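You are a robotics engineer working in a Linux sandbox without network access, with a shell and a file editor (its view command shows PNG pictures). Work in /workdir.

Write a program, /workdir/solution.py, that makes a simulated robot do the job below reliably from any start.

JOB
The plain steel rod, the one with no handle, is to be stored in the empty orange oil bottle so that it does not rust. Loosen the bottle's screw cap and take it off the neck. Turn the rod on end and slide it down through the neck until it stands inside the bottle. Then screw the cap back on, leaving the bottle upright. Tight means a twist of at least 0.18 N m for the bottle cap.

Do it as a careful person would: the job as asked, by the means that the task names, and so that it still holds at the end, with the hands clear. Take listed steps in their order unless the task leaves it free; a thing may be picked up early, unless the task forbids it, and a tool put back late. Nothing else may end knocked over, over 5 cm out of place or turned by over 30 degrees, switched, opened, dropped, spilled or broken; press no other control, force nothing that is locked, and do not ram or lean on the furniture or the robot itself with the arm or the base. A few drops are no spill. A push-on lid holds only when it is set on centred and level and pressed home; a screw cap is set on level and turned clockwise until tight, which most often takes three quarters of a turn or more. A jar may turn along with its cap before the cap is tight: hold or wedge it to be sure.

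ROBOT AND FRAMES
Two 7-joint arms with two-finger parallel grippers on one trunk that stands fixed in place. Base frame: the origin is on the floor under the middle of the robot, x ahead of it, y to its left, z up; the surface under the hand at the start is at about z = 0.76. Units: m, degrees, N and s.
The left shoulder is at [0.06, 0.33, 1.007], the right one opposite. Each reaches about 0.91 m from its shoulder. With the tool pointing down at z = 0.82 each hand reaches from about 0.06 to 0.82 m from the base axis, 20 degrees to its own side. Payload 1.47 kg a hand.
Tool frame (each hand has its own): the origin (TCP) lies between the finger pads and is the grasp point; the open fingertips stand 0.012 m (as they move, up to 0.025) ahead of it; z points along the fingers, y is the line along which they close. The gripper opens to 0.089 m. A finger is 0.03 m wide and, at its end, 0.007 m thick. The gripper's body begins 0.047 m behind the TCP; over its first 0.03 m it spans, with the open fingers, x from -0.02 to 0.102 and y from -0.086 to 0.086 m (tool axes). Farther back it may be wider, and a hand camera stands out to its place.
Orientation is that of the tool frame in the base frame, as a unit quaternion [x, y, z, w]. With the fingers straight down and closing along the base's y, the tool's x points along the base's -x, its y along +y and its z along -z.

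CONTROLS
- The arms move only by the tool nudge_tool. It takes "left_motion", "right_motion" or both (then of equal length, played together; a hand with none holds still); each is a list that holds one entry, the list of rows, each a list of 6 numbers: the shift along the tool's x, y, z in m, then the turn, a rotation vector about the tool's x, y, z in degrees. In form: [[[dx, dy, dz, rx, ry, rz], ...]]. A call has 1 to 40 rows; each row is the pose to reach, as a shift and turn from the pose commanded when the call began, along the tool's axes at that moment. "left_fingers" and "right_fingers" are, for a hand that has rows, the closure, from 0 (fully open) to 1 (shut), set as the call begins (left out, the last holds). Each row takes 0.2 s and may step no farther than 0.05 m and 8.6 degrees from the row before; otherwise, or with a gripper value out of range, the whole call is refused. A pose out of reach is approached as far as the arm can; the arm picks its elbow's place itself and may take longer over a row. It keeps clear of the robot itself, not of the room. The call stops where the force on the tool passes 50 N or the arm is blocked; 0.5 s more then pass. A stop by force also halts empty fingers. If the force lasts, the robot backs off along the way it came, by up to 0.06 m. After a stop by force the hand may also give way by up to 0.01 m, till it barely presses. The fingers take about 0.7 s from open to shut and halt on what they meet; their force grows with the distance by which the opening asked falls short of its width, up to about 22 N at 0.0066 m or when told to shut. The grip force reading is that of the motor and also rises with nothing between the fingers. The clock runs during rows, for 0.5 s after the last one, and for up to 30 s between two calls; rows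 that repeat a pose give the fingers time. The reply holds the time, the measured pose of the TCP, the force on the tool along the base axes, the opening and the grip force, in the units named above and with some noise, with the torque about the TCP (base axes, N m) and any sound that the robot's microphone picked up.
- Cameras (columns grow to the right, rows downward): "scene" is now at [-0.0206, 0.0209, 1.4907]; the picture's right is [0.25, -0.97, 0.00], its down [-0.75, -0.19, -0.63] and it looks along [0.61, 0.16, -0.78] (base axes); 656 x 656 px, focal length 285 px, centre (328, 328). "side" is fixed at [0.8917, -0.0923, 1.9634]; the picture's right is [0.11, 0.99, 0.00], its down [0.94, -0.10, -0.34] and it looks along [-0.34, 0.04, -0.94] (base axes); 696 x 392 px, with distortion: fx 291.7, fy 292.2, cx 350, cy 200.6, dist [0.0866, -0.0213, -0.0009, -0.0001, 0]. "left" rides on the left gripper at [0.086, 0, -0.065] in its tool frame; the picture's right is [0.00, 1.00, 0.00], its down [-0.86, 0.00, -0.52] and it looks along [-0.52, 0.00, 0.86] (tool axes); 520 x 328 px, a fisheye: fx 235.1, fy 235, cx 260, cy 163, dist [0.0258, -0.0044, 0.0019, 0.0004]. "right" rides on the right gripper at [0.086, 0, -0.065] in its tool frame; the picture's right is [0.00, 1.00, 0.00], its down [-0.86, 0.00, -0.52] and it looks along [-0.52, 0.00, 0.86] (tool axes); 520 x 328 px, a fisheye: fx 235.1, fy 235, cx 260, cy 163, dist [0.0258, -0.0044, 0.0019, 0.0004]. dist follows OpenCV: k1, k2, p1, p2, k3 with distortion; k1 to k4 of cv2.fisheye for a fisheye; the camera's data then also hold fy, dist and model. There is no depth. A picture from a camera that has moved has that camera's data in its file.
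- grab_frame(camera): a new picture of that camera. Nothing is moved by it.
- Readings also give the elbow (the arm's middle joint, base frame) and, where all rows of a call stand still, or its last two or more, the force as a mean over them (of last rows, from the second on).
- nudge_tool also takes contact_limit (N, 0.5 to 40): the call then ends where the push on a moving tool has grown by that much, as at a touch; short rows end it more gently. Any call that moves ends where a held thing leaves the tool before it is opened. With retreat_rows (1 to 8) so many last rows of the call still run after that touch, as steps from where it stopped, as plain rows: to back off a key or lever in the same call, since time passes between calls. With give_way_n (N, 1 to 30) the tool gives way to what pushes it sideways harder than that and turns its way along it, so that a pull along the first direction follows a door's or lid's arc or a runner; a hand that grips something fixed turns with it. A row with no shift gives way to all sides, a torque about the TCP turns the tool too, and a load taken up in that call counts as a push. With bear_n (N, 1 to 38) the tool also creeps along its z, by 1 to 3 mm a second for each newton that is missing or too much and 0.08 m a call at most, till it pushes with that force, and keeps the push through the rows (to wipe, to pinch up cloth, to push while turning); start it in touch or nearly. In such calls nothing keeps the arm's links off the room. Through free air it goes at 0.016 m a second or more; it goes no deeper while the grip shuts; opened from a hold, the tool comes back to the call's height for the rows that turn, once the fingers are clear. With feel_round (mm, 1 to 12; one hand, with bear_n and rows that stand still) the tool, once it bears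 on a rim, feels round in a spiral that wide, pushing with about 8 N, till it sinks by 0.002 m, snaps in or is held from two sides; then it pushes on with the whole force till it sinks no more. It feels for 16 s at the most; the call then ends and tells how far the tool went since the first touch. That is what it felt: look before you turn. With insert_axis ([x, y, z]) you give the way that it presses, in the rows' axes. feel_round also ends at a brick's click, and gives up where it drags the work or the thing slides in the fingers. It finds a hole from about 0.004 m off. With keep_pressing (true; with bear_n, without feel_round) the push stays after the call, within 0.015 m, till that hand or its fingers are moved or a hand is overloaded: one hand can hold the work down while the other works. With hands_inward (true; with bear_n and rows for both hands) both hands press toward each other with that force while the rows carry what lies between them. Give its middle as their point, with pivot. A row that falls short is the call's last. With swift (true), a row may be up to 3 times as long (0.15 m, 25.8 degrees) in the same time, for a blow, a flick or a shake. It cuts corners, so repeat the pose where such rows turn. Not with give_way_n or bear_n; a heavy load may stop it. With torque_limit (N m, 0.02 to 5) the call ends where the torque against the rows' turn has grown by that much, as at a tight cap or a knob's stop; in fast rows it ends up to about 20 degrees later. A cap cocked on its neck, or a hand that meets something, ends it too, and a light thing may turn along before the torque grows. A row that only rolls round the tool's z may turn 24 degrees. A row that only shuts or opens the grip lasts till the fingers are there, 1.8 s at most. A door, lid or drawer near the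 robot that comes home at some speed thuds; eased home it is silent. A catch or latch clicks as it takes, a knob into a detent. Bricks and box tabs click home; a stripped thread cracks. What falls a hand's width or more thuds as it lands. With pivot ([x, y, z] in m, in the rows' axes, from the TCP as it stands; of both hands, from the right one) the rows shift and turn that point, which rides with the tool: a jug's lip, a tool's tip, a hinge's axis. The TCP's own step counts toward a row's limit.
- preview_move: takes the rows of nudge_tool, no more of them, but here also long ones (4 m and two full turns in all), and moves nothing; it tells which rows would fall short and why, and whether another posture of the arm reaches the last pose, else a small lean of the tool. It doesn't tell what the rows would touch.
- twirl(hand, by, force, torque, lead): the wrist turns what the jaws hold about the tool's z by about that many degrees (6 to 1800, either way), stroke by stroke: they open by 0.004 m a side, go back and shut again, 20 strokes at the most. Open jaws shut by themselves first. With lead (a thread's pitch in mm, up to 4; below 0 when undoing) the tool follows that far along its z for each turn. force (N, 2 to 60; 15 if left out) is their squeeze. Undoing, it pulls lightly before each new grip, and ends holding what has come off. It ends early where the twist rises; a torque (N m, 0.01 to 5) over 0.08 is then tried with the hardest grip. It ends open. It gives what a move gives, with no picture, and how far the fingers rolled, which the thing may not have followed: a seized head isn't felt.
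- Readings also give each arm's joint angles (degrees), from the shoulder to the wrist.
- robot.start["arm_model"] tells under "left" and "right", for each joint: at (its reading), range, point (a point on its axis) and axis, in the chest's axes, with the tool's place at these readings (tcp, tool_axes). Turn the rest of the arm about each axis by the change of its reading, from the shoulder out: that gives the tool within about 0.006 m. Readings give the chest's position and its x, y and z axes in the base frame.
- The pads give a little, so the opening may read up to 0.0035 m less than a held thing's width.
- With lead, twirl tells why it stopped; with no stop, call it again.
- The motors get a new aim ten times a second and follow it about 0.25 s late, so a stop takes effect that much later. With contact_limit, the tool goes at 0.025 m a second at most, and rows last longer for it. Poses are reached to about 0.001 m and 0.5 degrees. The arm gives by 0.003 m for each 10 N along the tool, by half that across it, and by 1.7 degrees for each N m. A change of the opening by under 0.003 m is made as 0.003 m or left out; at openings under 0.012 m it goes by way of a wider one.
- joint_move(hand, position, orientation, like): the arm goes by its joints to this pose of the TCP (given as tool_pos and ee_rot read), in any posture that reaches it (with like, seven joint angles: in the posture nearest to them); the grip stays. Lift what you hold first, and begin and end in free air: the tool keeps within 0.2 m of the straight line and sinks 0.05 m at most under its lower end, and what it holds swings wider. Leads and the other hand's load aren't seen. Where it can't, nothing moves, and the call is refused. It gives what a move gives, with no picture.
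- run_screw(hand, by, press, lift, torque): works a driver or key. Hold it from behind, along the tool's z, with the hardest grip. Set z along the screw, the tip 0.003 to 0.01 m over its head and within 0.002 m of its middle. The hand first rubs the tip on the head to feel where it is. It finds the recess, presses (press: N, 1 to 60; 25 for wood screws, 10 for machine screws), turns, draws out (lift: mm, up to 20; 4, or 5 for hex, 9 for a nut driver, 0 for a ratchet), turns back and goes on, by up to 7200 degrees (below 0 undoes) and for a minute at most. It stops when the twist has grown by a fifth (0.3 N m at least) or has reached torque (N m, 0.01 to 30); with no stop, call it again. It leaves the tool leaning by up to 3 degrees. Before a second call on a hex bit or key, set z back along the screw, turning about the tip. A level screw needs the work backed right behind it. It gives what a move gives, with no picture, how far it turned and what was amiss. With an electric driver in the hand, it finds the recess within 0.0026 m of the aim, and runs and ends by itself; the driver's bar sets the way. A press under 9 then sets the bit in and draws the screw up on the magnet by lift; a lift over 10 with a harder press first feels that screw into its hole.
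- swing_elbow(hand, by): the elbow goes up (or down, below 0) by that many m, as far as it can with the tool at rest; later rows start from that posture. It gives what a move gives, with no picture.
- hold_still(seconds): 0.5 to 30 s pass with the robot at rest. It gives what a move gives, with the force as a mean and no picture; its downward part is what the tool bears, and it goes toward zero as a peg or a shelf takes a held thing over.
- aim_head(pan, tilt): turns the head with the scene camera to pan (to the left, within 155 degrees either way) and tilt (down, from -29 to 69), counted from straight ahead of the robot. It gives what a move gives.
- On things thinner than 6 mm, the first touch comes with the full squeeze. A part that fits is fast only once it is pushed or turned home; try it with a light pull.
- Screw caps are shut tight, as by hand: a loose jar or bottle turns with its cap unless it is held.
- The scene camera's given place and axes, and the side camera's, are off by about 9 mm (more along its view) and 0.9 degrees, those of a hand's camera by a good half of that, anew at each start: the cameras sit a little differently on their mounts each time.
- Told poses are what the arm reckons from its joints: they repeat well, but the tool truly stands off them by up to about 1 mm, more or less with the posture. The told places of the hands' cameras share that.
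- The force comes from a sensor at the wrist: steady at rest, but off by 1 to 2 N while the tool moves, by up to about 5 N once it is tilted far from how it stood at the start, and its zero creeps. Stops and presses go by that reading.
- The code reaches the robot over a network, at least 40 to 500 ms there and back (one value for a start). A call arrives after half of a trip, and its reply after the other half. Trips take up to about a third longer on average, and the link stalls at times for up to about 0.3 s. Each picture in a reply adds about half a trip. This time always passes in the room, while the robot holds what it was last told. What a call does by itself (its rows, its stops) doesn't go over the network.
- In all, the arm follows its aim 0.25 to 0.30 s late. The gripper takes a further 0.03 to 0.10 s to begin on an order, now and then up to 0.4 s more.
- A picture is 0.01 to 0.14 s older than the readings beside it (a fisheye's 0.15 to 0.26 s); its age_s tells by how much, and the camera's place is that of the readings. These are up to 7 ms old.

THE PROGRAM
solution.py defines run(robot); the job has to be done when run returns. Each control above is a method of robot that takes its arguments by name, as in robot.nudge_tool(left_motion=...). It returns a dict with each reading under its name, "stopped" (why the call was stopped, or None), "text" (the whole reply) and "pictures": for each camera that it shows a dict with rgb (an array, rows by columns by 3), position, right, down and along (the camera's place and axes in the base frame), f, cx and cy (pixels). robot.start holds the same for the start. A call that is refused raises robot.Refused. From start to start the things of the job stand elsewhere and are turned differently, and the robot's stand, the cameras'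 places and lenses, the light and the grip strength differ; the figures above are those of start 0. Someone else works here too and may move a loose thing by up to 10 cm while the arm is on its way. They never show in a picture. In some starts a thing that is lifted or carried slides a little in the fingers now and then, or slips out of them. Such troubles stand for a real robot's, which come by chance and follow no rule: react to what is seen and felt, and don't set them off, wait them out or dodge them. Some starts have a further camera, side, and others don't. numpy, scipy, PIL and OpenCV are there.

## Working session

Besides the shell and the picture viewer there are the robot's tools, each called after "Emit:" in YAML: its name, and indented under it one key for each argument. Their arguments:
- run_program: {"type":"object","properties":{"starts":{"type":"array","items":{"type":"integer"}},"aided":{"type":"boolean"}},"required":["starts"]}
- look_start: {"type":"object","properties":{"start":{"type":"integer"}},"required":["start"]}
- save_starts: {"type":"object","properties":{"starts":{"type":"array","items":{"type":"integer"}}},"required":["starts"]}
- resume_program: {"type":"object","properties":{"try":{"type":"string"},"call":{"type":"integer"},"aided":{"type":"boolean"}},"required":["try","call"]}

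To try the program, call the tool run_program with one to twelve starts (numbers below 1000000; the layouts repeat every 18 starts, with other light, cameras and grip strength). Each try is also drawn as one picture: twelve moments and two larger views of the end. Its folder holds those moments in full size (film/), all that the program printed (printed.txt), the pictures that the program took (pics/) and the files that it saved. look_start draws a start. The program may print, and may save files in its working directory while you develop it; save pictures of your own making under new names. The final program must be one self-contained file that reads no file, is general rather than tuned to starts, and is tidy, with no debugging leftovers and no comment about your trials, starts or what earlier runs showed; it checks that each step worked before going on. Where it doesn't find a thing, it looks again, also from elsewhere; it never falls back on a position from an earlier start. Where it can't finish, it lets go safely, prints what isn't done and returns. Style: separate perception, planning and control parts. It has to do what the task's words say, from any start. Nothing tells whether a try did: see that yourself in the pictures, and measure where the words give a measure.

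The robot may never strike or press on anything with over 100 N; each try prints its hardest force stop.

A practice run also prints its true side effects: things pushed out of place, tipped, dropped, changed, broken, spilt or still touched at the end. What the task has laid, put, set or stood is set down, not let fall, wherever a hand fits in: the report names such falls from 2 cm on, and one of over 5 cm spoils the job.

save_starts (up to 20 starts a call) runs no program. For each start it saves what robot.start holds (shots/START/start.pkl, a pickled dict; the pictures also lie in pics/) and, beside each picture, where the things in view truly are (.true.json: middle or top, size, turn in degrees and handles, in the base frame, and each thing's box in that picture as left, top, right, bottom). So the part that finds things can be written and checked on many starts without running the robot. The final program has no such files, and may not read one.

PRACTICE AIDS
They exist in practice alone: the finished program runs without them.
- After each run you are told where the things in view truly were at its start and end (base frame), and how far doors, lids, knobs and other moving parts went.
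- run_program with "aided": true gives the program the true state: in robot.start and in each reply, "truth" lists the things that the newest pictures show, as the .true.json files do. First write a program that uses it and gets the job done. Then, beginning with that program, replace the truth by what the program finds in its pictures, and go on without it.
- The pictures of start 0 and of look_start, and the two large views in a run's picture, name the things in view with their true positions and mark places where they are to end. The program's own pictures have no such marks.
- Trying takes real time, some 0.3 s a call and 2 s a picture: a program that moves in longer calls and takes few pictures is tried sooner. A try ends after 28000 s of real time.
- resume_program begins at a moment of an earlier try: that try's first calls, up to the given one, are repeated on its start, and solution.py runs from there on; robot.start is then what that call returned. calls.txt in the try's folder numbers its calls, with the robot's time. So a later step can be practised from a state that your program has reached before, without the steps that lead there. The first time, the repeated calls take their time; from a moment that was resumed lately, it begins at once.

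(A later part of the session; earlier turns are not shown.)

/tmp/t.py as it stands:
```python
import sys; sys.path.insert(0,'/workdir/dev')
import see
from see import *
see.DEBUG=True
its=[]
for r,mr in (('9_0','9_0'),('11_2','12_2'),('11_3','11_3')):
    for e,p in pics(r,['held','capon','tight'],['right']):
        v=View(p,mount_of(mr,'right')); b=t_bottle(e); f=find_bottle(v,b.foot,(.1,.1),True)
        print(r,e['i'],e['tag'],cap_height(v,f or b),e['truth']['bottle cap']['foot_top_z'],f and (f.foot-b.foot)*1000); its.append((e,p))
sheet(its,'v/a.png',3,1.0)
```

View /workdir/v/a.png

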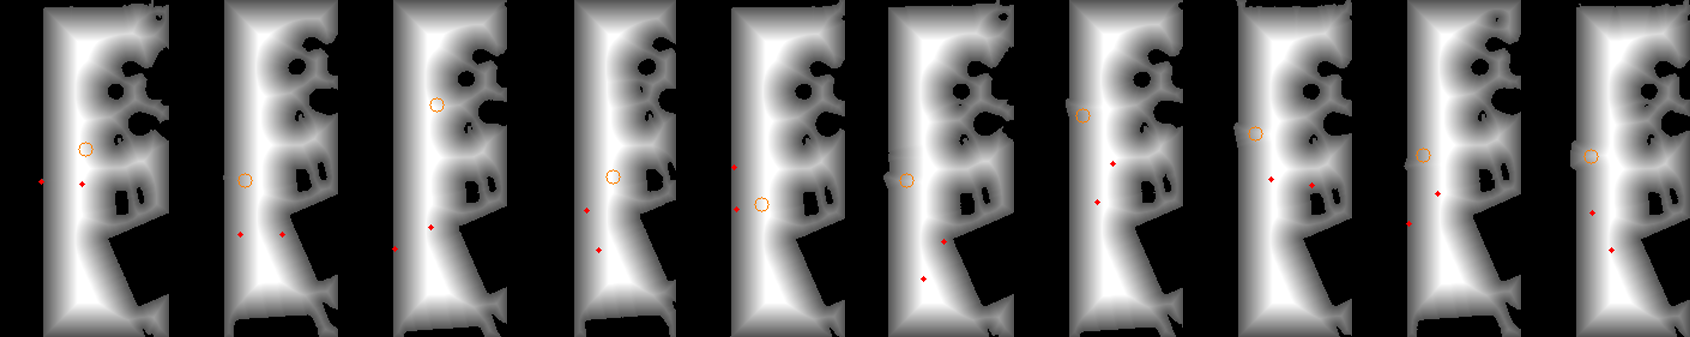

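```bash
cd /workdir && sed -i "s/v=View(p,mount_of(mr,'right'))/m=mount_of(mr,'right'); v=View(p,np.zeros(6) if m is None else m)/" /tmp/t.py && python3 /tmp/t.py
```

```text
share 0.68 on neck 0.86 9_0 40 held 0.21351292896797158 [0.954, 0.974] [1.3058 1.0213 0.    ]
share 0.67 on neck 0.77 11_2 43 held 0.21415329046702158 [0.954, 0.974] [ 1.2794 -1.0135  0.    ]
share 0.44 on neck 0.59 11_2 123 held 0.21071613415472235 [0.76, 0.78] None
share 0.64 on neck 0.78 11_3 46 held 0.21569554784000455 [0.954, 0.974] [ 3.4155 -0.2922  0.    ]
share 0.39 on neck 0.57 11_3 120 held 0.21243316463444284 [0.76, 0.78] None
share 0.49 on neck 0.34 11_3 143 tight None [0.954, 0.974] None
share 0.53 on neck 0.36 11_3 145 tight None [0.954, 0.974] [3.0921 1.1301 0.    ]
share 0.64 on neck 0.83 11_3 148 capon 0.2159069808865648 [0.954, 0.974] [ 3.4925 -0.112   0.    ]
```

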